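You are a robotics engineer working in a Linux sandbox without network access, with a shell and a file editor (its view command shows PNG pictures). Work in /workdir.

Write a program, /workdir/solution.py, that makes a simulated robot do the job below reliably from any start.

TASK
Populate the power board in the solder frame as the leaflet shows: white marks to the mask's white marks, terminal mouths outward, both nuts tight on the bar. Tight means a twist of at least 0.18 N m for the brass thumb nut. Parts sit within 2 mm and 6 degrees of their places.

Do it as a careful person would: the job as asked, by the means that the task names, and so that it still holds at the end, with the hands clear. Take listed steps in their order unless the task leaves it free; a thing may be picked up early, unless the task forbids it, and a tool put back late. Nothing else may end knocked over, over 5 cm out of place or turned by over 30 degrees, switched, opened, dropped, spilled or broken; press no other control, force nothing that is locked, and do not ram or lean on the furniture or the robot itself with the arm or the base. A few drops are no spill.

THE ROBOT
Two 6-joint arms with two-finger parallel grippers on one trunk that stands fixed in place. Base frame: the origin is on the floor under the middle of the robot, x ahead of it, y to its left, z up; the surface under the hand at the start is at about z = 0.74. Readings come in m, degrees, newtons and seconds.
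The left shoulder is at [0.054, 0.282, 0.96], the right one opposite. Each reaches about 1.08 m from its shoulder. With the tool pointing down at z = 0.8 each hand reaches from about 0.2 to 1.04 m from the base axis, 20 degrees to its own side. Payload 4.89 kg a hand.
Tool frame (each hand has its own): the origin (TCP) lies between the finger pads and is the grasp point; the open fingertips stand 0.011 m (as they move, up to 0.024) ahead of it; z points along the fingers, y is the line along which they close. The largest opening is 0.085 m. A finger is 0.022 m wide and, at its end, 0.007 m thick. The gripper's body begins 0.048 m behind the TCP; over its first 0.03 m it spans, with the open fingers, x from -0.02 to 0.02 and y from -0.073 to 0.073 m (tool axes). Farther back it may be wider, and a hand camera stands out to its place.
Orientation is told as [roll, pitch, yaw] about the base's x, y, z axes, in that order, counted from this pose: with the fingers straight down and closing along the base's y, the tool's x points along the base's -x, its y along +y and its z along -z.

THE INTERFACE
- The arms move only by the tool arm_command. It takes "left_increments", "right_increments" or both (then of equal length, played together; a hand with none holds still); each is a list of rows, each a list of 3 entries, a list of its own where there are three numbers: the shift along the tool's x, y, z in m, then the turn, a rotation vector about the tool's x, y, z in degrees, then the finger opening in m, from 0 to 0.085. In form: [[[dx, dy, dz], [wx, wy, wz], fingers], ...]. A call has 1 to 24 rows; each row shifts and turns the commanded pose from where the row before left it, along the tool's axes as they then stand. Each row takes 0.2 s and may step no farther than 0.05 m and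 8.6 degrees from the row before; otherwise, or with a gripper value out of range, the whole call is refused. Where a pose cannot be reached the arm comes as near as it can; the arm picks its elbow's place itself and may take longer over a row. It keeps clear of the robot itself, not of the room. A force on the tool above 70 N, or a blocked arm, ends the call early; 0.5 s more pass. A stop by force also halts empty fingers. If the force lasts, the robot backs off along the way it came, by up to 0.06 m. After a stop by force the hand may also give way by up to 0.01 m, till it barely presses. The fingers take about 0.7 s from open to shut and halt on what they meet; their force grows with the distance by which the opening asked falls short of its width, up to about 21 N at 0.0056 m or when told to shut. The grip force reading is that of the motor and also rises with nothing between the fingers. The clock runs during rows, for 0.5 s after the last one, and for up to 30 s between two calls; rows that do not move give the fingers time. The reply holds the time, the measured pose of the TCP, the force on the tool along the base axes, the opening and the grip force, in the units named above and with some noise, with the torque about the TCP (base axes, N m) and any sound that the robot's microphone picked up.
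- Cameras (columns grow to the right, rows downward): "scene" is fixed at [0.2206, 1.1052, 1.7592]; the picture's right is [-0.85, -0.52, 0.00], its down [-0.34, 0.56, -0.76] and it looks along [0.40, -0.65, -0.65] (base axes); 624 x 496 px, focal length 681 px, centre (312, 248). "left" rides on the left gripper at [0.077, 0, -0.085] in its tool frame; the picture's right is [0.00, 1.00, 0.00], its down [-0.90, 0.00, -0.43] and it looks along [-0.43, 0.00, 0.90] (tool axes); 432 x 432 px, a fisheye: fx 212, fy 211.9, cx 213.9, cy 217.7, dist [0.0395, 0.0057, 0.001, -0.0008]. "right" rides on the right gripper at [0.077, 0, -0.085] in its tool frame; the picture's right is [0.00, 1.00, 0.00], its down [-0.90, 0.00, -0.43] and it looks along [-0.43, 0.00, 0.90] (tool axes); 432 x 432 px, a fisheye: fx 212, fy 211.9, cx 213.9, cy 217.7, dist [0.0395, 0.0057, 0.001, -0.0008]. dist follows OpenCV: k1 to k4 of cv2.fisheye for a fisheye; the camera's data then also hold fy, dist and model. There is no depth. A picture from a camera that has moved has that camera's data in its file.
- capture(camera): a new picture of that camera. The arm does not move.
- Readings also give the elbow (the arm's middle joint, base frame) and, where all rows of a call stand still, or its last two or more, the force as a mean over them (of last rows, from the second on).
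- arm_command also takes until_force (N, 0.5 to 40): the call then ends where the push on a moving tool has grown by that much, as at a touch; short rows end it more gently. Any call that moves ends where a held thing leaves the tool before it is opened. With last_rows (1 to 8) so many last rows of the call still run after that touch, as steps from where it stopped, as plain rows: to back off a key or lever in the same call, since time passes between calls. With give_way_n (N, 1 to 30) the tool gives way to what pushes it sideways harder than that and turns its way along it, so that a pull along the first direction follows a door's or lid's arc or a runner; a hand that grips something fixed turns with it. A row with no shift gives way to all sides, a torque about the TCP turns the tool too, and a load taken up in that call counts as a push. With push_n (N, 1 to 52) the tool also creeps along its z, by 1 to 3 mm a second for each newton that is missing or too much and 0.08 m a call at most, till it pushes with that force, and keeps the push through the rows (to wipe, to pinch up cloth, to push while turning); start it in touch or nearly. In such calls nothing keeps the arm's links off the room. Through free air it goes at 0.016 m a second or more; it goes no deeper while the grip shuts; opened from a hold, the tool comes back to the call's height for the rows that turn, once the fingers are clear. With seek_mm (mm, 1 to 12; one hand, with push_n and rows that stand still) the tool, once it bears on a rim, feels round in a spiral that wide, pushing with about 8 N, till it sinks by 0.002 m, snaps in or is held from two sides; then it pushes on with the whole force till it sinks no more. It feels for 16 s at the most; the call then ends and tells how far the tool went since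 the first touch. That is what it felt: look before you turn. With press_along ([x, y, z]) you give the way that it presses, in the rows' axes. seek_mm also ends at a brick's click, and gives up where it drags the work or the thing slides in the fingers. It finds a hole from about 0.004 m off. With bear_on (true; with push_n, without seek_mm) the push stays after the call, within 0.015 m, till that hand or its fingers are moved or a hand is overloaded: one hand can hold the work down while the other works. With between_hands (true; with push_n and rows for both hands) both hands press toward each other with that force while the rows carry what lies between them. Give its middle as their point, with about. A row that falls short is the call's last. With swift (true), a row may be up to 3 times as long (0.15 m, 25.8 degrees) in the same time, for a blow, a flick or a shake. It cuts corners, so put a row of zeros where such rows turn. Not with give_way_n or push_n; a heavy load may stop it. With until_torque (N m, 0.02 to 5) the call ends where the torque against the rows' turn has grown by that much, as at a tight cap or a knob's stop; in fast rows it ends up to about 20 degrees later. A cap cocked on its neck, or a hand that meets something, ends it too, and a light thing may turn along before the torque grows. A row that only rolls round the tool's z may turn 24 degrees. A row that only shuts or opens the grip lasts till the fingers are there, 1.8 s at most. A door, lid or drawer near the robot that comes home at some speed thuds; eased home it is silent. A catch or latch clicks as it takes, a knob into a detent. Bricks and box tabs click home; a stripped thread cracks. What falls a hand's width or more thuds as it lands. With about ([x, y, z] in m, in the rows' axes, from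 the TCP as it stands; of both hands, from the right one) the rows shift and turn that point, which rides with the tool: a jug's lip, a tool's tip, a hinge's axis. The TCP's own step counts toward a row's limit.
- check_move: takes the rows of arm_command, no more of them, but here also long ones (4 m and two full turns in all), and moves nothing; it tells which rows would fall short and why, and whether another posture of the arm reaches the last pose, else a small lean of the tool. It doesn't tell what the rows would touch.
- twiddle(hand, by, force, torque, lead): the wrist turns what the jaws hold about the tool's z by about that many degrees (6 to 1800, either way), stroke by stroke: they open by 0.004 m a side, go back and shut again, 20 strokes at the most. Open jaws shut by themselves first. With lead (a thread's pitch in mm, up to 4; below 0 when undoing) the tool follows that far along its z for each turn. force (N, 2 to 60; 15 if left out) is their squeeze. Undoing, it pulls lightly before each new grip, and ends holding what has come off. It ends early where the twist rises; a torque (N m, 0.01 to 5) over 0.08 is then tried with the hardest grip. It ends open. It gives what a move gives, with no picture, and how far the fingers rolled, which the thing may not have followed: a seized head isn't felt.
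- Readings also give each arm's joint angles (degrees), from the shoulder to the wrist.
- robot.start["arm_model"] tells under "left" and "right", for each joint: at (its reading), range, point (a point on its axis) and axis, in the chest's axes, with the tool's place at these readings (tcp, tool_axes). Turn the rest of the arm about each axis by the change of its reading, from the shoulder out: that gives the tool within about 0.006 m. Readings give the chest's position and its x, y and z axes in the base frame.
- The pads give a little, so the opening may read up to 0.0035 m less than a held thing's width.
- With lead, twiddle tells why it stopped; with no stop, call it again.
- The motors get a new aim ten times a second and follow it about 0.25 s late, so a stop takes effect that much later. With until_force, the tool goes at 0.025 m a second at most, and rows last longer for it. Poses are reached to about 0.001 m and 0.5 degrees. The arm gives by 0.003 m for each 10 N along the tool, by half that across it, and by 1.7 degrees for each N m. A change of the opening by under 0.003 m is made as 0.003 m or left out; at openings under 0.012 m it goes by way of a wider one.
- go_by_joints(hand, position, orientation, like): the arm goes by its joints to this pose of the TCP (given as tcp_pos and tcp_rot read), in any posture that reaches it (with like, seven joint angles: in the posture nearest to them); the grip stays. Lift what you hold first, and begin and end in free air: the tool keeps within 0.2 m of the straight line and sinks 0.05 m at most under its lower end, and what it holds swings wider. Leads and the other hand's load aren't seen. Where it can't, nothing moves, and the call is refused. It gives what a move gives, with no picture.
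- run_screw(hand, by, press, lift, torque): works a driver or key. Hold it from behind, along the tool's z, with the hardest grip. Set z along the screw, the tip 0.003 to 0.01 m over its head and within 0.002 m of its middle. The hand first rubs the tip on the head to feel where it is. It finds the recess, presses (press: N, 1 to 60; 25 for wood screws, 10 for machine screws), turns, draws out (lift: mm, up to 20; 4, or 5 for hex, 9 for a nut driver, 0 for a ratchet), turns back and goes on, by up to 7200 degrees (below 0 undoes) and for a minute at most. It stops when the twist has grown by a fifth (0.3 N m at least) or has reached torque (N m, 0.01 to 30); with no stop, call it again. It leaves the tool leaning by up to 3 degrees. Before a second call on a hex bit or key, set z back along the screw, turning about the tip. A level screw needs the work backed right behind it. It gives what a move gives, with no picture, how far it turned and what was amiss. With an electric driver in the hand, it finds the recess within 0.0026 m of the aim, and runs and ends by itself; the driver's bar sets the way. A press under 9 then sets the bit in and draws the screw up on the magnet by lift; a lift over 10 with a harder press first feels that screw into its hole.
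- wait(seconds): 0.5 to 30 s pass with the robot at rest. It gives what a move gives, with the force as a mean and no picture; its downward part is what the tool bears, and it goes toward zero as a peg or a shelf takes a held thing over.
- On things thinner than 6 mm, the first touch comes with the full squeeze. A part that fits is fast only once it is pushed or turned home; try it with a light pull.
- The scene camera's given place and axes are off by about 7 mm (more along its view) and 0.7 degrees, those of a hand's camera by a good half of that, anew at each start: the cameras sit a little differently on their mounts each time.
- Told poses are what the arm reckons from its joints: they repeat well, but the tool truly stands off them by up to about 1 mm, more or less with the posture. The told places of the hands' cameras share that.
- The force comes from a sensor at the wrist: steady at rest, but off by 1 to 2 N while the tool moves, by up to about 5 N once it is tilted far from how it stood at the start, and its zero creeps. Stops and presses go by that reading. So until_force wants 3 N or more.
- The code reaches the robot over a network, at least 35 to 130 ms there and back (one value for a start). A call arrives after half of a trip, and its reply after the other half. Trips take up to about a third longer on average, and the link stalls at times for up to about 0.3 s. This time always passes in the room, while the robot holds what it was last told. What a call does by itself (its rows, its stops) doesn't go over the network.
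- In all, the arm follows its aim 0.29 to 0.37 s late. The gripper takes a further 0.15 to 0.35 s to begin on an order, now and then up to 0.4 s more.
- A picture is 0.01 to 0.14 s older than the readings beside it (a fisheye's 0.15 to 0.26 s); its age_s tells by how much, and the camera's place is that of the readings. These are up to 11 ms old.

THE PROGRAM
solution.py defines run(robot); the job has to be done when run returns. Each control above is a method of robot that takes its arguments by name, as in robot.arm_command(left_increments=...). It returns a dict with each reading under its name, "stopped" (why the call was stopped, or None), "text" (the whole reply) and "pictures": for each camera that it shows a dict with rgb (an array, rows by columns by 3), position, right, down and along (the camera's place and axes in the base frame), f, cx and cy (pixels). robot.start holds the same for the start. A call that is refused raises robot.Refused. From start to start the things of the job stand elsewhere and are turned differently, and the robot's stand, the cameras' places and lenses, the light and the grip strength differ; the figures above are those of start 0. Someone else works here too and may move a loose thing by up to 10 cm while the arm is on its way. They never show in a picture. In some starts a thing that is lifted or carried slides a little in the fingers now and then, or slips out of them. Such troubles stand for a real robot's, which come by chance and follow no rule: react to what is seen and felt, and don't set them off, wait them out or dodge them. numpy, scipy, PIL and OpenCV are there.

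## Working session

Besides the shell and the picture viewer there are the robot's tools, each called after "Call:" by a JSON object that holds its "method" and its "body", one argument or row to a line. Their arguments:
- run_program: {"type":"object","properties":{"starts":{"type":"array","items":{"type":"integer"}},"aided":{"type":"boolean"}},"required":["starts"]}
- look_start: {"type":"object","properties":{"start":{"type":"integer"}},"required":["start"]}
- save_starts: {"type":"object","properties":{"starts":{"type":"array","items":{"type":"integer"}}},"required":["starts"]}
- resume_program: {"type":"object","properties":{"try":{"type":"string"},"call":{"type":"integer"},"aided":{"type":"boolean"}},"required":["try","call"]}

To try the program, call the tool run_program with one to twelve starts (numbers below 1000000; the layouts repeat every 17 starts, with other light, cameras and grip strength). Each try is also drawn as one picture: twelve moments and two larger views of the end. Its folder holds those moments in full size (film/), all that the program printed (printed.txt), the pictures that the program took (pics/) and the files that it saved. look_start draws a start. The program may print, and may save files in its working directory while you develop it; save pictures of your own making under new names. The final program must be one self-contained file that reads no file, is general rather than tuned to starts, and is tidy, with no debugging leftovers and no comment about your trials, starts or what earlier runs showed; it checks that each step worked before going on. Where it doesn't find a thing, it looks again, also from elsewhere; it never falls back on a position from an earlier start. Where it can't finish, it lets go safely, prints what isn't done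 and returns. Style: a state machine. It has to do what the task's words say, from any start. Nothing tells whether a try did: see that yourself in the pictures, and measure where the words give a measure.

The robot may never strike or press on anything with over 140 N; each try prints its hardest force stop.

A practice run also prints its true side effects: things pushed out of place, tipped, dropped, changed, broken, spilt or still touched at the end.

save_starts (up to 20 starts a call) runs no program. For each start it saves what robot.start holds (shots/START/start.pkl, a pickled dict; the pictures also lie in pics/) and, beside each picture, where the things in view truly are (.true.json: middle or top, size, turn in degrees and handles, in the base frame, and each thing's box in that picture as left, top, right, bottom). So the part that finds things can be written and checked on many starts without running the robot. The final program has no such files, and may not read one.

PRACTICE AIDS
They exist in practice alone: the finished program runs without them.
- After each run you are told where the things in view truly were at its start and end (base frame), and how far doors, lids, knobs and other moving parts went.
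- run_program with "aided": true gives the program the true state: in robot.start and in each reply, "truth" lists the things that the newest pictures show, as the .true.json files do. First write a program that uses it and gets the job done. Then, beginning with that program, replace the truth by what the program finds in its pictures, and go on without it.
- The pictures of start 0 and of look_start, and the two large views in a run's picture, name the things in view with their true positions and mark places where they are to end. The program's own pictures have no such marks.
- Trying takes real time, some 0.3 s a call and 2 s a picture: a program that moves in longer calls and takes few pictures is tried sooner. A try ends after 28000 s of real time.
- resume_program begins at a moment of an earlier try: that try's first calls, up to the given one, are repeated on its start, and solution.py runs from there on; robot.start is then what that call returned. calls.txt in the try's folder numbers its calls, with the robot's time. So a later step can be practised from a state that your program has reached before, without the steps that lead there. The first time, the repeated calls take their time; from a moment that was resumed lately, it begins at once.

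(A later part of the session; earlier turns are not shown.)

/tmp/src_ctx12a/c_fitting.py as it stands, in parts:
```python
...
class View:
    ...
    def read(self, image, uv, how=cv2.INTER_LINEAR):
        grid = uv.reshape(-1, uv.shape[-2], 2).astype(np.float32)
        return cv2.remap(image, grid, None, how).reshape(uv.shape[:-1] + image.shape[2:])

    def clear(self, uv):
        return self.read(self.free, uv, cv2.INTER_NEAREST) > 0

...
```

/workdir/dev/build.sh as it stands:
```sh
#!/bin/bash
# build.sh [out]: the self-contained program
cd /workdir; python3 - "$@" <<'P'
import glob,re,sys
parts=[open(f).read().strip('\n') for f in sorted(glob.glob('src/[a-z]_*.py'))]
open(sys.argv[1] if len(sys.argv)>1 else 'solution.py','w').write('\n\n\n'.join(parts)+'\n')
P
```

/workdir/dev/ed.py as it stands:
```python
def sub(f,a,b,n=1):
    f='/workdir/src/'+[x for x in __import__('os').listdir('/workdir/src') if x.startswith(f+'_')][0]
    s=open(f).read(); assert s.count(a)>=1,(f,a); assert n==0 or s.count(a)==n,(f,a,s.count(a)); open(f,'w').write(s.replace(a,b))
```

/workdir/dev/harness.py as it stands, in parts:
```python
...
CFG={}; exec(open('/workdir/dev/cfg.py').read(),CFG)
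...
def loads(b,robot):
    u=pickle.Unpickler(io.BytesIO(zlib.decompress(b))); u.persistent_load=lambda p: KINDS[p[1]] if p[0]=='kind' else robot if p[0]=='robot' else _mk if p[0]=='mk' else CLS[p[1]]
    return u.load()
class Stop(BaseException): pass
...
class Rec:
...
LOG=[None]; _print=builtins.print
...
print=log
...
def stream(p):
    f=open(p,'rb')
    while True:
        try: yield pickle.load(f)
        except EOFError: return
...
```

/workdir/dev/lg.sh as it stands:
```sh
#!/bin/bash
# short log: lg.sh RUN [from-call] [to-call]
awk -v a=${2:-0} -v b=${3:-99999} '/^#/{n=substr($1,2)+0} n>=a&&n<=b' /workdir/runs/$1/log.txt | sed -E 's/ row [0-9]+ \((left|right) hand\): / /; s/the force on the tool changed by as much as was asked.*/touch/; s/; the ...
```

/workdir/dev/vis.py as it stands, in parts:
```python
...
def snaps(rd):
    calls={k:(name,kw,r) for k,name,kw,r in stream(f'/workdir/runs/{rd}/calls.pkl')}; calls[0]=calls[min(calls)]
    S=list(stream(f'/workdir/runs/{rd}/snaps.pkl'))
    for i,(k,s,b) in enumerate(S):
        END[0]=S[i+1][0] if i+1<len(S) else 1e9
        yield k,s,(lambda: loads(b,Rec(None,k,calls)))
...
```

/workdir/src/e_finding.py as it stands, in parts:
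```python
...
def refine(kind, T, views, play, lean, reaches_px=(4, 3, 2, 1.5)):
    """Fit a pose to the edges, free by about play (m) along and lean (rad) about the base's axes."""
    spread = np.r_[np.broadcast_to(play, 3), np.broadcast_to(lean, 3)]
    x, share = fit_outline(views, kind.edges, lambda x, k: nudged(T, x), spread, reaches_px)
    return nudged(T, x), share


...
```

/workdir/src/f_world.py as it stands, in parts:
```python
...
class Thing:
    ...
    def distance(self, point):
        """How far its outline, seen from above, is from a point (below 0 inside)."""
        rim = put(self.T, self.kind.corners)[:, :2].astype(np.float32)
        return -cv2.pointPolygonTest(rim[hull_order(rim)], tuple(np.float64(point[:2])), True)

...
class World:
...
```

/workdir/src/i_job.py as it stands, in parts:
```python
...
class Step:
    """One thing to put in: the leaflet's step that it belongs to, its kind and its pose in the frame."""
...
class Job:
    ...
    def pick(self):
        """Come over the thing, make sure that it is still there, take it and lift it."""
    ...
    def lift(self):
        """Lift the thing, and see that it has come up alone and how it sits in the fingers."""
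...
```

```bash
cd /workdir; cat src/f_world.py
```

```text
# ---------------------------------------------------------------- what is known of the table

ROUGH, FINE, SEATED = 4 * MM, 0.8 * MM, 0.2 * MM
FARTHEST = 1.1
HEIGHTS = (0.0, 0.012, 0.024, 0.036, 0.048)
LARGE = {FRAME: 1, BOARD: 1, MASK: 1, BAR: 1, FOAM: 2}


class Thing:
    """One thing on the table; doubt is how far off its pose may be, seat its pose in the frame once it is put in."""

    def __init__(self, kind, T, doubt=ROUGH):
        self.kind, self.T, self.doubt = kind, T, doubt
        self.seat, self.tray, self.merit, self.sureness = None, None, 1.0, 0.0

    @property
    def at(self):
        return self.T[:3, 3]

    def bodies(self):
        return [put(self.T, solid) for solid in self.kind.solids]

    def distance(self, point):
        """How far its outline, seen from above, is from a point (below 0 inside)."""
        rim = put(self.T, self.kind.corners)[:, :2].astype(np.float32)
        return -cv2.pointPolygonTest(rim[hull_order(rim)], tuple(np.float64(point[:2])), True)

    def covers(self, point):
        """Is the point under this plate?"""
        return self.distance(point) < 0 and put(inv(self.T), point)[2] < 0


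def level(T, height):
    return flat(T[0, 3], T[1, 3], TABLE + height, yaw_of(T))


def views_of(point, views, count=4):
    """The nearest views that show this point."""
    shown = [view for view in views if view.clear(view.project(np.array([point])))[0]
             and unit(point - view.eye) @ view.T[:3, 2] > 0.6]
    return sorted(shown, key=lambda view: np.linalg.norm(view.eye - point))[:count]


def fit_mount(T, views):
    """From one camera's views of the frame near T: the share of edges that agree, its pose, the camera's correction."""
    def fit(start):
        x, share = fit_outline(views, FRAME.edges, lambda x, k: start @ twist(x),
                               [0.005, 0.005, 0.0002, 0.001, 0.001, 0.03] + [0.004] * 3 + [0.01] * 3,
                               (12, 8, 5, 3, 2, 1.5), lambda x: twist(x[6:]))
        return share, level(start @ twist(x), 0.0), twist(x[6:])

    fits = [fit(start) for start in T @ FRAME.turns]
    for way in range(0, 360, 60):
        if max(share for share, _, _ in fits) < 0.72:
            fits += [fit(shift(0.008 * around(float(way))) @ start) for start in T @ FRAME.turns]
    return max(fits, key=lambda item: item[0])


class World:
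    def __init__(self):
        self.things = []
        self.table = np.ones(CHART_SHAPE, bool)
        self.leaflet = shift(9, 0, 0)

    def all(self, kind):
        return [thing for thing in self.things if thing.kind is kind]

    def loose_parts(self):
        return [thing for thing in self.things if thing.kind in PARTS and thing.seat is None]

    @property
    def frame(self):
        return self.all(FRAME)[0]

    def fit_frame(self, views, rough=False):
        """Refit the frame, by its mask once that is in, and carry along what sits in it; False if it is not there."""
        guide = next((mask for mask in self.all(MASK) if mask.seat is not None), self.frame)
        seat = np.eye(4) if guide.seat is None else guide.seat
        guide.T = level(guide.T, seat[2, 3])
        if self.fit_large(guide, views, rough) < 0.5:
            return False
        self.move_frame(guide.T @ inv(seat))
        return True

    def move_frame(self, T):
        self.frame.T = T
        for thing in self.things:
            if thing.seat is not None:
                thing.T = T @ thing.seat

    def heights(self, things):
        """A chart of the height of these things' tops."""
        image = np.zeros(CHART_SHAPE, np.float32)
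        for body in sorted((body for thing in things for body in thing.bodies()), key=lambda body: body[:, 2].max()):
            paint(image, np.eye(4), body, float(body[:, 2].max() - TABLE))
        return image

    def ground(self):
        """A chart of the height of the plates that a part may lie on."""
        image = self.heights([thing for thing in self.things if thing.kind in LARGE])
        return cv2.morphologyEx(np.minimum(image, MASK_TOP * MM), cv2.MORPH_OPEN, disc(0.006))

    def leaflet_room(self, points):
        """How far points are from the leaning leaflet."""
        p = put(inv(self.leaflet), points)
        return np.maximum.reduce([abs(p[..., 0]) - LEAFLET_WIDTH * MM / 2, p[..., 2] - LEAFLET_HEIGHT * MM,
                                  p[..., 2] * LEAFLET_RUN / LEAFLET_HEIGHT - p[..., 1]])

    def unhidden(self, views, point, skip=None):
        """The views, with all that may stand between the camera and a small thing at this point marked as blocked."""
        walls = []
        for thing in self.things:
            if thing is not skip and thing.distance(point) < 0.07:
                for body in thing.bodies():
                    planes = ConvexHull(body).equations
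                    walls.append((body, planes[np.argmax(planes @ [*point, 1])]))
        return [view.without([body for body, wall in walls if wall @ [*view.eye, 1] < 0]) for view in views]

    def uncovered(self, views, large):
        """The views, with all that stands higher than a large thing's plate marked as blocked."""
        plate = TABLE if large.kind is FRAME else large.bodies()[0][:, 2].max()
        bodies = [body for thing in self.things if thing is not large and large.distance(thing.at) < 0.05
                  for body in thing.bodies() if body[:, 2].max() > plate]
        return [view.without(bodies) for view in views]

    def map_table(self, views):
        """Find the foot of the leaflet, and the cells of the chart that are table top in front of it."""
        bare = cv2.morphologyEx((chart(views, 0.0, "table") > 0).astype(np.uint8), cv2.MORPH_OPEN, disc(0.002))
        _, labels, stats, _ = cv2.connectedComponentsWithStats(cv2.morphologyEx(bare, cv2.MORPH_CLOSE, disc(0.006)))
        top = labels == 1 + np.argmax(stats[1:, cv2.CC_STAT_AREA])
        self.table = cv2.fillConvexPoly(np.zeros_like(bare), cv2.convexHull(cv2.findNonZero(bare * top)), 1)
        white = np.where(self.table, chart(views, 0.0, "white"), -1).astype(np.float32)
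        T, score = match_shape(white, [slab(LEAFLET_WIDTH, 24, 0, 1, (0, 12)) * MM],
                               [slab(LEAFLET_WIDTH + 50, 36, 0, 1, (0, 6)) * MM], np.arange(-130, -49, 2))
        if score > 0.25:
            self.leaflet = T
        self.table = (self.table > 0) & (self.leaflet_room(chart_points(0.0)) > 0.002)

    def fit_large(self, thing, views, rough=False):
        """Fit a large thing that lies level; returns the share of its edges that agree."""
        views = self.uncovered(views, thing)
        play, reaches_px = (0.005, (8, 5, 3, 2, 1.5)) if rough else (0.002, (4, 3, 2, 1.5))
        T, share = refine(thing.kind, thing.T, views, (play, play, 0.0005), (0.003, 0.003, 0.03), reaches_px)
        if share >= 0.5:
            thing.T = T
        return share

    def fit_leaning(self, thing, views, play, lean, roll, reaches_px):
        """A pose of a large thing that may lean (the bar also roll), and the share of its edges that agree."""
        spread = [play] * 3 + [roll if thing.kind is BAR else lean, lean, lean]
        x, share = fit_outline(self.uncovered(views, thing), thing.kind.edges, lambda x, k: thing.T @ twist(x),
                               spread, reaches_px)
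        return thing.T @ twist(x), share

    def fit_loose(self, thing, views, fallen=False):
        """Fit a large thing that may lie on something or on its side, a fallen bar also askew; returns the share of
        its edges that agree."""
        kind, starts, fits = thing.kind, [thing.T], []
        if fallen and kind is BAR:
            blue = [body for other in self.all(TRANSFORMER) for body in other.bodies()]
            starts += trace_bar([view.without(blue) for view in views], thing.at)
        for start, rest in product(starts, kind.rests):
            thing.T = start @ rest
            share = self.fit_large(thing, views, True)
            T, free_share = self.fit_leaning(thing, views, 0.006, 0.08, 0.3 if fallen else 0.003, (12, 8, 5, 3, 2, 1.5))
            T, share = (T, free_share) if free_share > max(share + 0.08, 0.5) else (thing.T, share)
            signs = sum(cue.judge(views, T @ kind.turns) for cue in kind.cues).max()
            fits.append((share + 0.5 * signs + 0.1 * (start is starts[0]), share, T))
        _, share, thing.T = max(fits, key=itemgetter(0))
        return share

    def in_window(self, thing):
        """Does a part reach down into the mask?"""
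        return thing.kind in PARTS and put(thing.T, np.vstack(thing.kind.solids))[:, 2].min() < TABLE + 16 * MM and any(
            mask.seat is not None and mask.distance(thing.at) < -0.008 for mask in self.all(MASK))

    def tray_of(self, thing):
        """The foam tray that a part's leads may stick in, or None."""
        tips = np.vstack([put(T, thing.kind.tips) for T in thing.T @ thing.kind.turns])
        tips = tips[tips[:, 2] > TABLE + 3 * MM]
        return next((tray for tray in self.all(FOAM) if tray is thing.tray
                     or inside(tray.bodies()[0], tips, 1.5 * MM if tray.distance(thing.at) < 0 else -MM).any()), None)

    def carried_tray(self, view, point, step):
        """The tray that has come along with a part which was lifted from this point by this step, or None."""
        for tray in self.all(FOAM):
            if tray.distance(point) < 0.02:
                stayed, came = (refine(FOAM, T, [view], 3 * MM, lean, (8, 5, 3, 2, 1.5))[1]
                                for T, lean in ((tray.T, 0.02), (step @ tray.T, 0.06)))
                if came > max(stayed + 0.2, 0.45):
                    return tray
        return None

    def outline_views(self, views, thing):
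        """The views, with all that may hide a part's outline marked as blocked."""
        views, sunk = self.unhidden(views, thing.at, thing), put(thing.T, np.vstack(thing.kind.solids))
        sunk[:, 2] = np.minimum(sunk[:, 2], TABLE + (MASK_TOP - 1) * MM)
        return [view.without([sunk], 0) for view in views] if self.in_window(thing) else views

    def confirm(self, thing, view):
        """Is the thing still where it was seen? Its place is set right by this one view."""
        views = self.uncovered([view], thing) if thing.kind in LARGE else self.unhidden([view], thing.at, thing)
        T, share = refine(thing.kind, thing.T, views, (MM, MM, 0.3 * MM), (0.005, 0.005, 0.02))
        looks = 0.1 if thing.kind in LARGE else likeness(thing.kind, T, views)[0]
        if share + 0.2 * looks < 0.52 or looks < 0.05 or outline_gap(thing.kind, T, thing.T) > 3.5 * MM:
            return False
        thing.T = T
        return True

    def fit_sunk(self, thing, views, askew=False):
        """Fit a part that stands in a window or on a post, or may hang there askew; False if it is not there."""
        kind, outlines = thing.kind, self.outline_views(views, thing)
        T, share = refine(kind, thing.T, outlines, (0.3 * MM, 0.3 * MM, 2 * MM), 0.02, (6, 4, 3, 2, 1.5))
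        leans = [(0, 0)] + [(12, way) for way in range(0, 360, 60)]
        for lift, (lean, way) in product((3, 7) if askew and share < 0.6 else (), leans):
            start = nudged(thing.T, np.r_[0, 0, lift * MM, np.radians(lean) * around(float(way))])
            other, more = refine(kind, start, outlines, 2 * MM, 0.1)
            T, share = (other, more - 0.12) if more - 0.12 > share else (T, share)
        if share < (0.45 if len(views) == 1 else 0.37) or likeness(kind, T, outlines).mean() < 0:
            return False
        views, trust = self.unhidden(views, thing.at, thing), 0.3 * (kind is TERMINAL and not askew)
        thing.T, thing.sureness = (T, 9.0) if kind is NUT else orient(kind, T, views, trust)
        return True

    def misplacement(self, thing, seat, views):
        """How far (m) the views show the thing beside or above this pose in the frame, and by how many degrees
        turned; None if they don't show it there."""
        kind = thing.kind
        thing.T = self.frame.T @ seat
        self.fit_frame(views)
        goal = thing.T = self.frame.T @ seat
        if kind in LARGE:
            T, share = self.fit_leaning(thing, views, 1.5 * MM, 0.02, 0.003, (6, 4, 3, 2, 1.5))
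            if share < 0.35:
                return None
            thing.T, thing.sureness = T, 9.0
        elif not self.fit_sunk(thing, views):
            return None
        off = put(thing.T, kind.solids[0]) - put(goal, kind.solids[0]) if kind in LARGE else [thing.at - goal[:3, 3]]
        return (max(np.linalg.norm(np.mean(off, 0)[:2]), np.max(off, 0)[2] - MM),
                min(angle_between(thing.T @ turn(Z, yaw), goal) for yaw in kind.alike))

    def find_large(self, kind, views, heights=(0.0,)):
        """Look for the things of a large kind on the whole table, lying at about one of these heights."""
        self.things = [thing for thing in self.things if thing.kind is not kind]
        charts = [np.where(self.table, chart(views, height + kind.solids[0][:, 2].max() - kind.bottom, kind.colour), -1)
                  .astype(np.float32) for height in heights]
        fit = self.fit_loose if len(heights) > 1 else partial(self.fit_large, rough=True)
        for _ in range(LARGE[kind]):
            rivals = []
            for height, evidence in zip(heights, charts):
                T, score = match_flat(kind, evidence)
                near = views_of(T[:3, 3], views) or views
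                for half in kind.turns if score >= 0.25 else ():
                    thing = Thing(kind, raised(T, height) @ half)
                    rivals.append((fit(thing, near) - 0.05 * (height > 0), thing, near))
            if rivals:
                _, thing, near = max(rivals, key=lambda rival: rival[0])
                thing.T = orient(kind, thing.T, near)[0]
                self.things.append(thing)
                paint(charts[0], thing.T, kind.corners, -1.0)

    def fit_part(self, thing, views):
        """Refit a part where it was last seen; False if the pictures do not all show it there."""
        views = self.outline_views(views_of(thing.at, views, 5), thing)
        if not views:
            return True
        T, share = refine(thing.kind, thing.T, views, thing.doubt + MM, 60 * thing.doubt, (3, 2, 1.5))
        looks = likeness(thing.kind, T, views).min()
        if share + 0.2 * looks < 0.57 or looks < 0.15:
            return False
        thing.T = T
        return True

    def has_room(self, kind, T, ground):
        """Can a part be at this pose without sinking into the ground or into what is known to stand there?"""
        corners, at = np.vstack(kind.solids), T[:3, 3]
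        near = [thing for thing in self.things
                if thing.distance(at) < 0.02 and (thing.kind in LARGE or thing.doubt < ROUGH)]
        return (put(T, corners)[:, 2].min() > TABLE + cv2.erode(ground, disc(0.006))[chart_cells(at)] - 0.012
                and not any(thing.kind in (BOARD, MASK) and thing.covers(at) for thing in near)
                and not any(inside(body, at[None], MM)[0] or inside(body, put(T, 0.5 * corners), -2 * MM).any()
                            for thing in near for body in thing.bodies()[thing.kind is MASK:]))

    def identify(self, colour, point, views, doubt):
        """The part of this colour that best explains what shows near a point, or None."""
        views = views_of(point, views)
        if len(views) < 2:
            return None
        views_at = partial(self.unhidden, views)
        ground = self.ground()
        levels = [float(image[chart_cells(point)]) for image in (ground, cv2.dilate(ground, disc(0.016)))]
        fits = [(*locate_part(kind, views_at, point, *levels), kind) for kind in PARTS
                if kind.shades[0] == colour or kind in (PURPLE, TERMINAL, NUT) and colour == "black"]
        T, merit, kind = max(fits, key=lambda fit: fit[1])
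        if merit < (1.0 if doubt == FINE else 0.92) or not self.has_room(kind, T, ground):
            return None
        thing = Thing(kind, T, doubt)
        thing.merit = merit
        thing.T, thing.sureness = orient(kind, T, views_at(thing.at))
        return thing

    def spots(self, views, colour, centre, radius, faintest=0.43):
        """The middles of the patches within the radius that have this colour and no known cause."""
        ground = self.ground() + 0.008
        points = chart_points(ground)
        area = (np.linalg.norm(points[..., :2] - centre[:2], axis=2) < radius) & (points[..., 0] < FARTHEST)
        known = [body for thing in self.things if thing.distance(centre) < radius + 0.05
                 for body, shade in zip(thing.bodies(), thing.kind.shades)
                 if thing.kind in PARTS or set(shade.split()) & set(colour.split())]
        evidence = chart([view.without(known, 3) for view in views], ground, colour, 0.55 if radius > 0.5 else 0.3)
        area &= cv2.erode(self.table.astype(np.uint8), disc(0.01)) > 0
        patches = cv2.morphologyEx(((evidence > 0) & area).astype(np.float32), cv2.MORPH_CLOSE, disc(0.002))
        smooth = cv2.GaussianBlur(patches, (0, 0), 2.8)
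        peaks = (smooth > faintest) & (smooth >= cv2.dilate(smooth, disc(0.014)))
        return points[peaks][np.argsort(-smooth[peaks])]

    def find_parts(self, views, centre, radius, close=0.0):
        """Add the parts that show within the radius and are not known yet; the views are close-ups up to close."""
        for colour in dict.fromkeys(kind.colour for kind in (FILM, PURPLE, TRANSFORMER, NUT, CHOKE, BIG, TERMINAL)):
            tried = []
            for point in self.spots(views, colour, centre, radius):
                if (all(thing.distance(point) > 0.004 for thing in self.things if thing.kind in PARTS)
                        and all(np.linalg.norm(point - other) > 0.012 for other in tried)):
                    tried.append(point)
                    doubt = FINE if np.linalg.norm((point - centre)[:2]) < close else ROUGH
                    thing = self.identify(colour.split()[0], point, views, doubt)
                    self.things += [thing] if thing else []

    def suspect(self, kind, views, centre, radius):
        """Take the plainest patches of a kind's colour that nothing explains for such parts, until a closer look."""
        for point in self.spots(views, kind.colour, centre, radius, 0.3)[:3]:
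            if all(thing.distance(point) > 0.004 for thing in self.things if thing.kind in PARTS):
                self.things.append(Thing(kind, shift(point)))
                self.things[-1].merit = 0.5

    def renew(self, views, centre, close):
        """Bring the loose things near a point up to date from close-ups of it."""
        for tray in self.all(FOAM):
            if tray.distance(centre) < 0.04:
                tray.doubt = FINE if self.fit_large(tray, views, True) >= 0.5 else ROUGH
        for thing in self.loose_parts():
            shown = np.linalg.norm((thing.at - centre)[:2]) < close
            if shown and not (thing.doubt == FINE and self.fit_part(thing, views)):
                self.things.remove(thing)
        self.find_parts(views, centre, close + 0.07, close + 0.01)


class Relief:
    """For each height near a place: how far each spot is from the things that stand that high."""

    STEP, HALF, FAR = 0.5 * MM, 320, 12 * MM

    def __init__(self, world, centre, skip=None):
        self.world, self.corner = world, centre[:2] - self.HALF * self.STEP
        blocks = sorted(((body[:, 2].max() + thing.doubt + MM, body, thing.doubt) for thing in world.things
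                         if thing is not skip and thing.distance(centre) < 0.17 for body in thing.bodies()),
                        key=lambda item: -item[0])
        layers = [np.full((2 * self.HALF,) * 2, self.FAR, np.float16)]
        for _, body, doubt in blocks:
            cells = ((body[:, :2] - self.corner) / self.STEP)[:, ::-1]
            free = np.ones(layers[0].shape, np.uint8)
            cv2.fillPoly(free, [np.round(cells[hull_order(cells)] * 8).astype(np.int32)], 0, shift=3)
            room = cv2.distanceTransform(free, cv2.DIST_L2, 5) * self.STEP - doubt
            layers.append(np.minimum(layers[-1], np.minimum(room, self.FAR).astype(np.float16)))
        self.layers = np.array(layers + [-layers[0]])
        self.depths = -np.array([top for top, _, _ in blocks] + [TABLE + 0.8 * MM])

    def room(self, tools, points):
        """For a stack of tool poses, the least room beside these points of the tool."""
        p = points.astype(np.float32) @ tools[:, :3, :3].transpose(0, 2, 1).astype(np.float32)
        p += tools[:, None, :3, 3]
        cells = np.clip((p[..., :2] - self.corner) / self.STEP + 0.5, 0, 2 * self.HALF - 1).astype(np.int32)
        room = self.layers[np.searchsorted(self.depths, -p[..., 2]), cells[..., 0], cells[..., 1]].min(1)
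        return np.minimum(room, self.world.leaflet_room(p[:, ::3]).min(1) - 0.008)
```

```bash
cd /workdir; cat dev/rep.py; cat /tmp/a5.py; cat dev/sum.py; grep -n "wrap(" src/*.py; ls runs | tail -30
```

```text
# replay a run offline (robot replies as recorded) and show the log: rep.py RUN FROMCALL [TOCALL] [grep]
import sys,re
exec(open('/workdir/dev/harness.py').read()); LOG[0]=io.StringIO(); CFG['CROPS']=True
to=int(sys.argv[3]) if len(sys.argv)>3 else 1e9
rd=sys.argv[1]; n0=int(sys.argv[2])
CFG.pop('STOP',0)
snaps=[(k,s) for k,s,b in stream(f'/workdir/runs/{rd}/snaps.pkl') if n0<=k<to]
calls={k:(name,kw,r) for k,name,kw,r in stream(f'/workdir/runs/{rd}/calls.pkl')}; calls[0]=calls[min(calls)]
want=sys.argv[5].split(',') if len(sys.argv)>5 else None
for k,s,b in stream(f'/workdir/runs/{rd}/snaps.pkl'):
    if n0<=k<to and (s in want if want else s not in('choose','plan','carry','look_again')):
        j=loads(b,Rec(None,k,calls))
        try: log('   ->',getattr(j,s)())
        except (Stop,Setback) as e: log('STOP',e)
for l in LOG[0].getvalue().split('\n'):
    if re.search(sys.argv[4] if len(sys.argv)>4 else '.',l): _print(l[:170])
if CROPS: save('/workdir/v/a.png',tile(CROPS[:48],8))
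exec(open('/workdir/dev/harness.py').read()); LOG[0]=io.StringIO()
import sys,collections; CFG.pop('STOP'); CFG.pop('SKIP')
def depth(kind,g,w):
    y=g[:3,1]; closing,solid=max(kind.faces+kind.ends,key=lambda f:abs(f[0]@y))
    p=put(inv(g),contact_patch(solid,closing,Y if closing[2] else Z))
    return float((tip_reach(w)-p[:,2])[abs(p[:,0])<.011].max())*1000
for rd in sys.argv[1:]:
    S=list(stream(f'/workdir/runs/{rd}/snaps.pkl'))
    for i,(k,s,b) in enumerate(S[:-1]):
        if s=='plan' and S[i+1][1]=='pick':
            j=loads(b,Rec(None,k,{0:(0,0,{})})); o=loads(S[i+1][2],None)
            for t in j.world.things: t.tray=None
            j.use=lambda arm,j=j: setattr(j,'arm',arm)
            t0=time.time(); r=j.plan()
            _print(rd,k,j.thing.kind.name[:8],r,'old %s %.1f tilt %d spot %d'%(o.arm.side,depth(o.thing.kind,o.grip.tools[0],o.grip.widths[0]),tilt(o.thing.T@o.grip.tools[0]),o.spot is not None),
              r=='pick' and 'new %s %.1f tilt %d spot %d'%(j.arm.side,depth(j.thing.kind,j.grip.tools[0],j.grip.widths[0]),tilt(j.thing.T@j.grip.tools[0]),j.spot is not None),'%.1fs'%(time.time()-t0))
# one-line story of a run: kinds in order with unusual states
import sys,re
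AB=dict(CALIBRATE='CAL',SURVEY='SURVEY',FIND_FRAME='FINDFRAME',LOOK='l',PICK='p',INSPECT='INSP',HAND_OVER='h',PUT_IN='i',CHECK='c',STRAIGHTEN='STR',PUT_ASIDE='ASIDE',SET_DOWN='SETDOWN',TAKE_NUT='n',TIGHTEN='t',FIND_DROPPED='DROPPED',RECOVER='RECOVER',FINISH='FINISH')
for r in sys.argv[1:]:
    out=[]; last=None
    for l in open(f'/workdir/runs/{r}/log.txt'):
        m=re.match(r'#(\d+) t(\d+) (\w+) (.*)',l)
        if m:
            n,t,s,k=m.groups(); k=k.replace('large capacitor','big').replace(' capacitor','').replace('transformer','trafo').replace('terminal','term').replace(' (aside)','*')
            if s=='CHOOSE': last=None
            if s in AB:
                if k!=last: out.append(f' |{k}#{n} '); last=k
                out.append(AB[s] if len(AB[s])==1 else f' {AB[s]}#{n} ')
        elif l.startswith(('Setback','STOP','Traceback','Not done')) or 'thud' in l or 'Error' in l: out.append(' <'+l.strip()[:90]+'> ')
        elif 'seat False' in l: out.append('!')
        elif 'shut False' in l or 'confirm False' in l: out.append('?')
    print(r,'t',t,re.sub(' +',' ',''.join(out)),'\n')
src/a_geometry.py:93:def wrap(degrees):
035_start19
035_start22
035_start23
035_start25
035_start27
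036_start28
036_start29
036_start30
036_start31
036_start32
036_start34
037_start35
037_start36
037_start38
037_start39
038_start36
038_start38
038_start40
038_start41
038_start42
038_start43
039_start36
040_start38
041_start51
041_start53
041_start55
041_start56
041_start58
041_start62
042_start62
```

```bash
cd /workdir; python3 - <<'P'
exec(open('/workdir/dev/ed.py').read())
sub('a','''def wrap(degrees):
    return (degrees + 180) % 360 - 180


''','')
P
cat >> dev/base.py <<'P'
def wrap(degrees): return (degrees + 180) % 360 - 180
P
cat >> dev/harness.py <<'P'
Job.misses=0; Job.review_due=False; Job.done=[]; Step.thing=None
P
cat > dev/cfg.py <<'P'
CROPS=False
SKIP=0
STOP=lambda j,name,rob: rob.clock>4500
P
time python3 /tmp/a5.py 041_start56 2>&1 | tail -25; python3 -m pyflakes --version
```

```text
041_start56 58 board pick old left 19.5 tilt 20 spot 0 new left 19.5 tilt 20 spot 0 2.3s
041_start56 79 mask pick old right 24.5 tilt 19 spot 0 new right 19.5 tilt 19 spot 0 4.6s
041_start56 102 choke pick old left 12.5 tilt 43 spot 1 new left 12.5 tilt 43 spot 1 6.7s
041_start56 124 choke pick old right 15.5 tilt 28 spot 0 new right 15.5 tilt 28 spot 0 3.9s
041_start56 147 large ca pick old left 9.5 tilt 44 spot 0 new left 9.5 tilt 44 spot 0 5.8s
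041_start56 189 large ca pick old right 9.5 tilt 1 spot 0 new right 9.5 tilt 1 spot 0 1.8s
041_start56 244 film cap pick old right 9.5 tilt 2 spot 1 new right 9.5 tilt 2 spot 1 7.3s
041_start56 265 film cap pick old left 9.5 tilt 5 spot 0 new left 9.5 tilt 5 spot 0 1.1s
041_start56 313 film cap pick old right 9.5 tilt 0 spot 0 new right 9.5 tilt 0 spot 0 1.0s
041_start56 357 transfor pick old left 15.5 tilt 0 spot 0 new left 15.5 tilt 0 spot 0 7.5s
041_start56 380 purple c pick old left 9.5 tilt 0 spot 0 new left 9.5 tilt 0 spot 0 4.3s
041_start56 422 purple c pick old left 9.5 tilt 0 spot 0 new left 9.5 tilt 0 spot 0 5.8s
041_start56 477 terminal pick old left 22.2 tilt 15 spot 0 new left 22.2 tilt 15 spot 0 1.8s
041_start56 522 terminal pick old right 12.5 tilt 1 spot 0 new right 12.5 tilt 1 spot 0 0.7s
041_start56 565 relay pick old left 9.5 tilt 1 spot 0 new left 9.5 tilt 1 spot 0 2.3s
041_start56 594 relay pick old right 9.5 tilt 14 spot 0 new right 9.5 tilt 1 spot 0 1.3s
041_start56 616 bar pick old left 4.5 tilt 0 spot 0 new left 12.5 tilt 0 spot 0 3.9s
041_start56 639 bar pick old left 4.5 tilt 0 spot 0 new left 9.5 tilt 0 spot 0 3.0s
041_start56 662 nut pick old left 12.5 tilt 4 spot 0 new left 12.5 tilt 4 spot 0 10.9s
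041_start56 750 nut pick old right 12.5 tilt 1 spot 0 new right 12.5 tilt 1 spot 0 9.9s
real	1m27.145s
user	1m0.355s
sys	0m21.049s
python3.13: No module named pyflakes
```

```bash
cd /workdir; sh dev/lg.sh 041_start62 405 430 | cut -c1-170; cat dev/t30.py
```

```text
#407 t891 LOOK transformer
 fit_large foam 4 0.75 [-1.9 0.2 0.1] yaw -0.07
 identify blue [770. 532.] transformer@[772. 534. 765.] z[-0.01 -0. 1.] x[0.13 0.99 0.] m1.73 s1.0
 plan left tilt 1 w [33.] merit [1.5] spot None
#415 t907 PICK transformer
 confirm True [0.3 0.3 -0.6]
 feel short 0.4
 shut True gap 32.9 width 33.0 F [-0.6 -0.1 0.5]
 fit_grip left 1 share 1.00 move [-0.1 0. -0.] [-0. -0.2 0.] gap 32.9
#422 t925 PUT_IN transformer
 fit_grip left 1 share 1.00 move [-0. 0. 0.1] [-0. -0.2 0.] gap 33.1
 fit_large mask 1 0.53 [-0.2 0.8 0.9] yaw 0.13
 feel short 48.1
 feel short 49.0
 seat False off [0.6 -0.2 47.5] F [-0.7 0. -1.8] tilt 1
#429 t936 INSPECT transformer
 fit_grip left 2 share 0.98 move [0. -0.1 0.8] [0.5 -5.8 0.2] off [-1.7 0.1 0.3] gap 33.1
# replay check states offline: t30.py kindregex RUN...
import sys,re
exec(open('/workdir/dev/vis.py').read().split("if __name__")[0])
loose(); CFG['SIZE']=int(os.environ.get('SIZE',200))
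for rd in sys.argv[2:]:
    for k,s,get in snaps(rd):
        if s!='check': continue
        j=get()
        if not re.search(sys.argv[1],j.thing.kind.name): continue
        LOG[0]=io.StringIO()
        try: nxt=j.check()
        except (Stop,Setback) as e: nxt=str(e)
        _print(rd,k,j.thing.kind.name[:6],nxt,*[l.strip()[:110] for l in LOG[0].getvalue().split('\n') if 'sits' in l or 'TRUE' in l],sep=' | ')
if CROPS: save('/workdir/v/a.png',tile(CROPS[:48],8))
```

```bash
cd /workdir; cat > /tmp/c1.py <<'P'
exec(open('/workdir/dev/harness.py').read()); LOG[0]=io.StringIO()
import sys; CFG.pop('STOP'); CFG.pop('SKIP')
World.tray_of=lambda s,t: None
RES=[]
def ct(self, view, point, step):
    for tray in self.all(FOAM):
        if tray.distance(point) < 0.02:
            stayed, came = (refine(FOAM, T, [view], 3 * MM, lean, (8, 5, 3, 2, 1.5))[1] for T, lean in ((tray.T, 0.02), (step @ tray.T, 0.06)))
            RES.append('d %.0f stayed %.2f came %.2f %s'%(tray.distance(point)*1000,stayed,came,'CARRIED' if came > max(stayed + 0.2, 0.45) else ''))
    raise Stop('x')
World.carried_tray=ct
_shut=Arm.shut
Arm.shut=lambda a,t,w,gently=False: _shut(a,t,w)
for rd in sys.argv[1:]:
    calls={k:(name,kw,r) for k,name,kw,r in stream(f'/workdir/runs/{rd}/calls.pkl')}; calls[0]=calls[min(calls)]
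    for k,s,b in stream(f'/workdir/runs/{rd}/snaps.pkl'):
        if s=='pick':
            j=loads(b,Rec(None,k,calls))
            if j.thing.kind not in PARTS or not any(t.distance(j.thing.at)<.02 for t in j.world.all(FOAM)): continue
            RES.clear()
            try:
                r=j.pick()
                if r=='lift': j.lift()
            except (Stop,Setback) as e: r=str(e)
            _print(rd,k,j.thing.kind.name[:8],r,RES)
P
time python3 /tmp/c1.py 041_start62 041_start56 041_start58 041_start55 041_start53 041_start51 2>&1 | tail -70
```

```text
041_start62 325 film cap x ['d -26 stayed 0.79 came 0.40 ']
041_start62 415 transfor x ['d 3 stayed 0.23 came 0.47 CARRIED']
041_start58 459 purple c diverged at 467 []
041_start55 753 relay diverged at 760 []
real	0m22.320s
user	0m4.875s
sys	0m15.304s
```

```bash
cd /workdir; cp dev/stub.py solution.py; cat solution.py; free -m; df -h /workdir /tmp | cat; sh dev/build.sh /tmp/sol_test.py && python3 -c "
import importlib.util,time
t=time.time(); s=importlib.util.spec_from_file_location('s','/tmp/sol_test.py'); m=importlib.util.module_from_spec(s); s.loader.exec_module(m); print('import ok',time.time()-t)"; rm -rf /tmp/src_ctx13a; cp -r src /tmp/src_ctx13a
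```

```text
exec(open('/workdir/dev/harness.py').read())
               total        used        free      shared  buff/cache   available
Mem:            3984         355        2998          13         869        3629
Swap:              0           0           0
Filesystem      Size  Used Avail Use% Mounted on
/dev/vda        252G  8.6G   73G  11% /
/dev/vda        252G  8.6G   73G  11% /
import ok 1.0642237663269043
```

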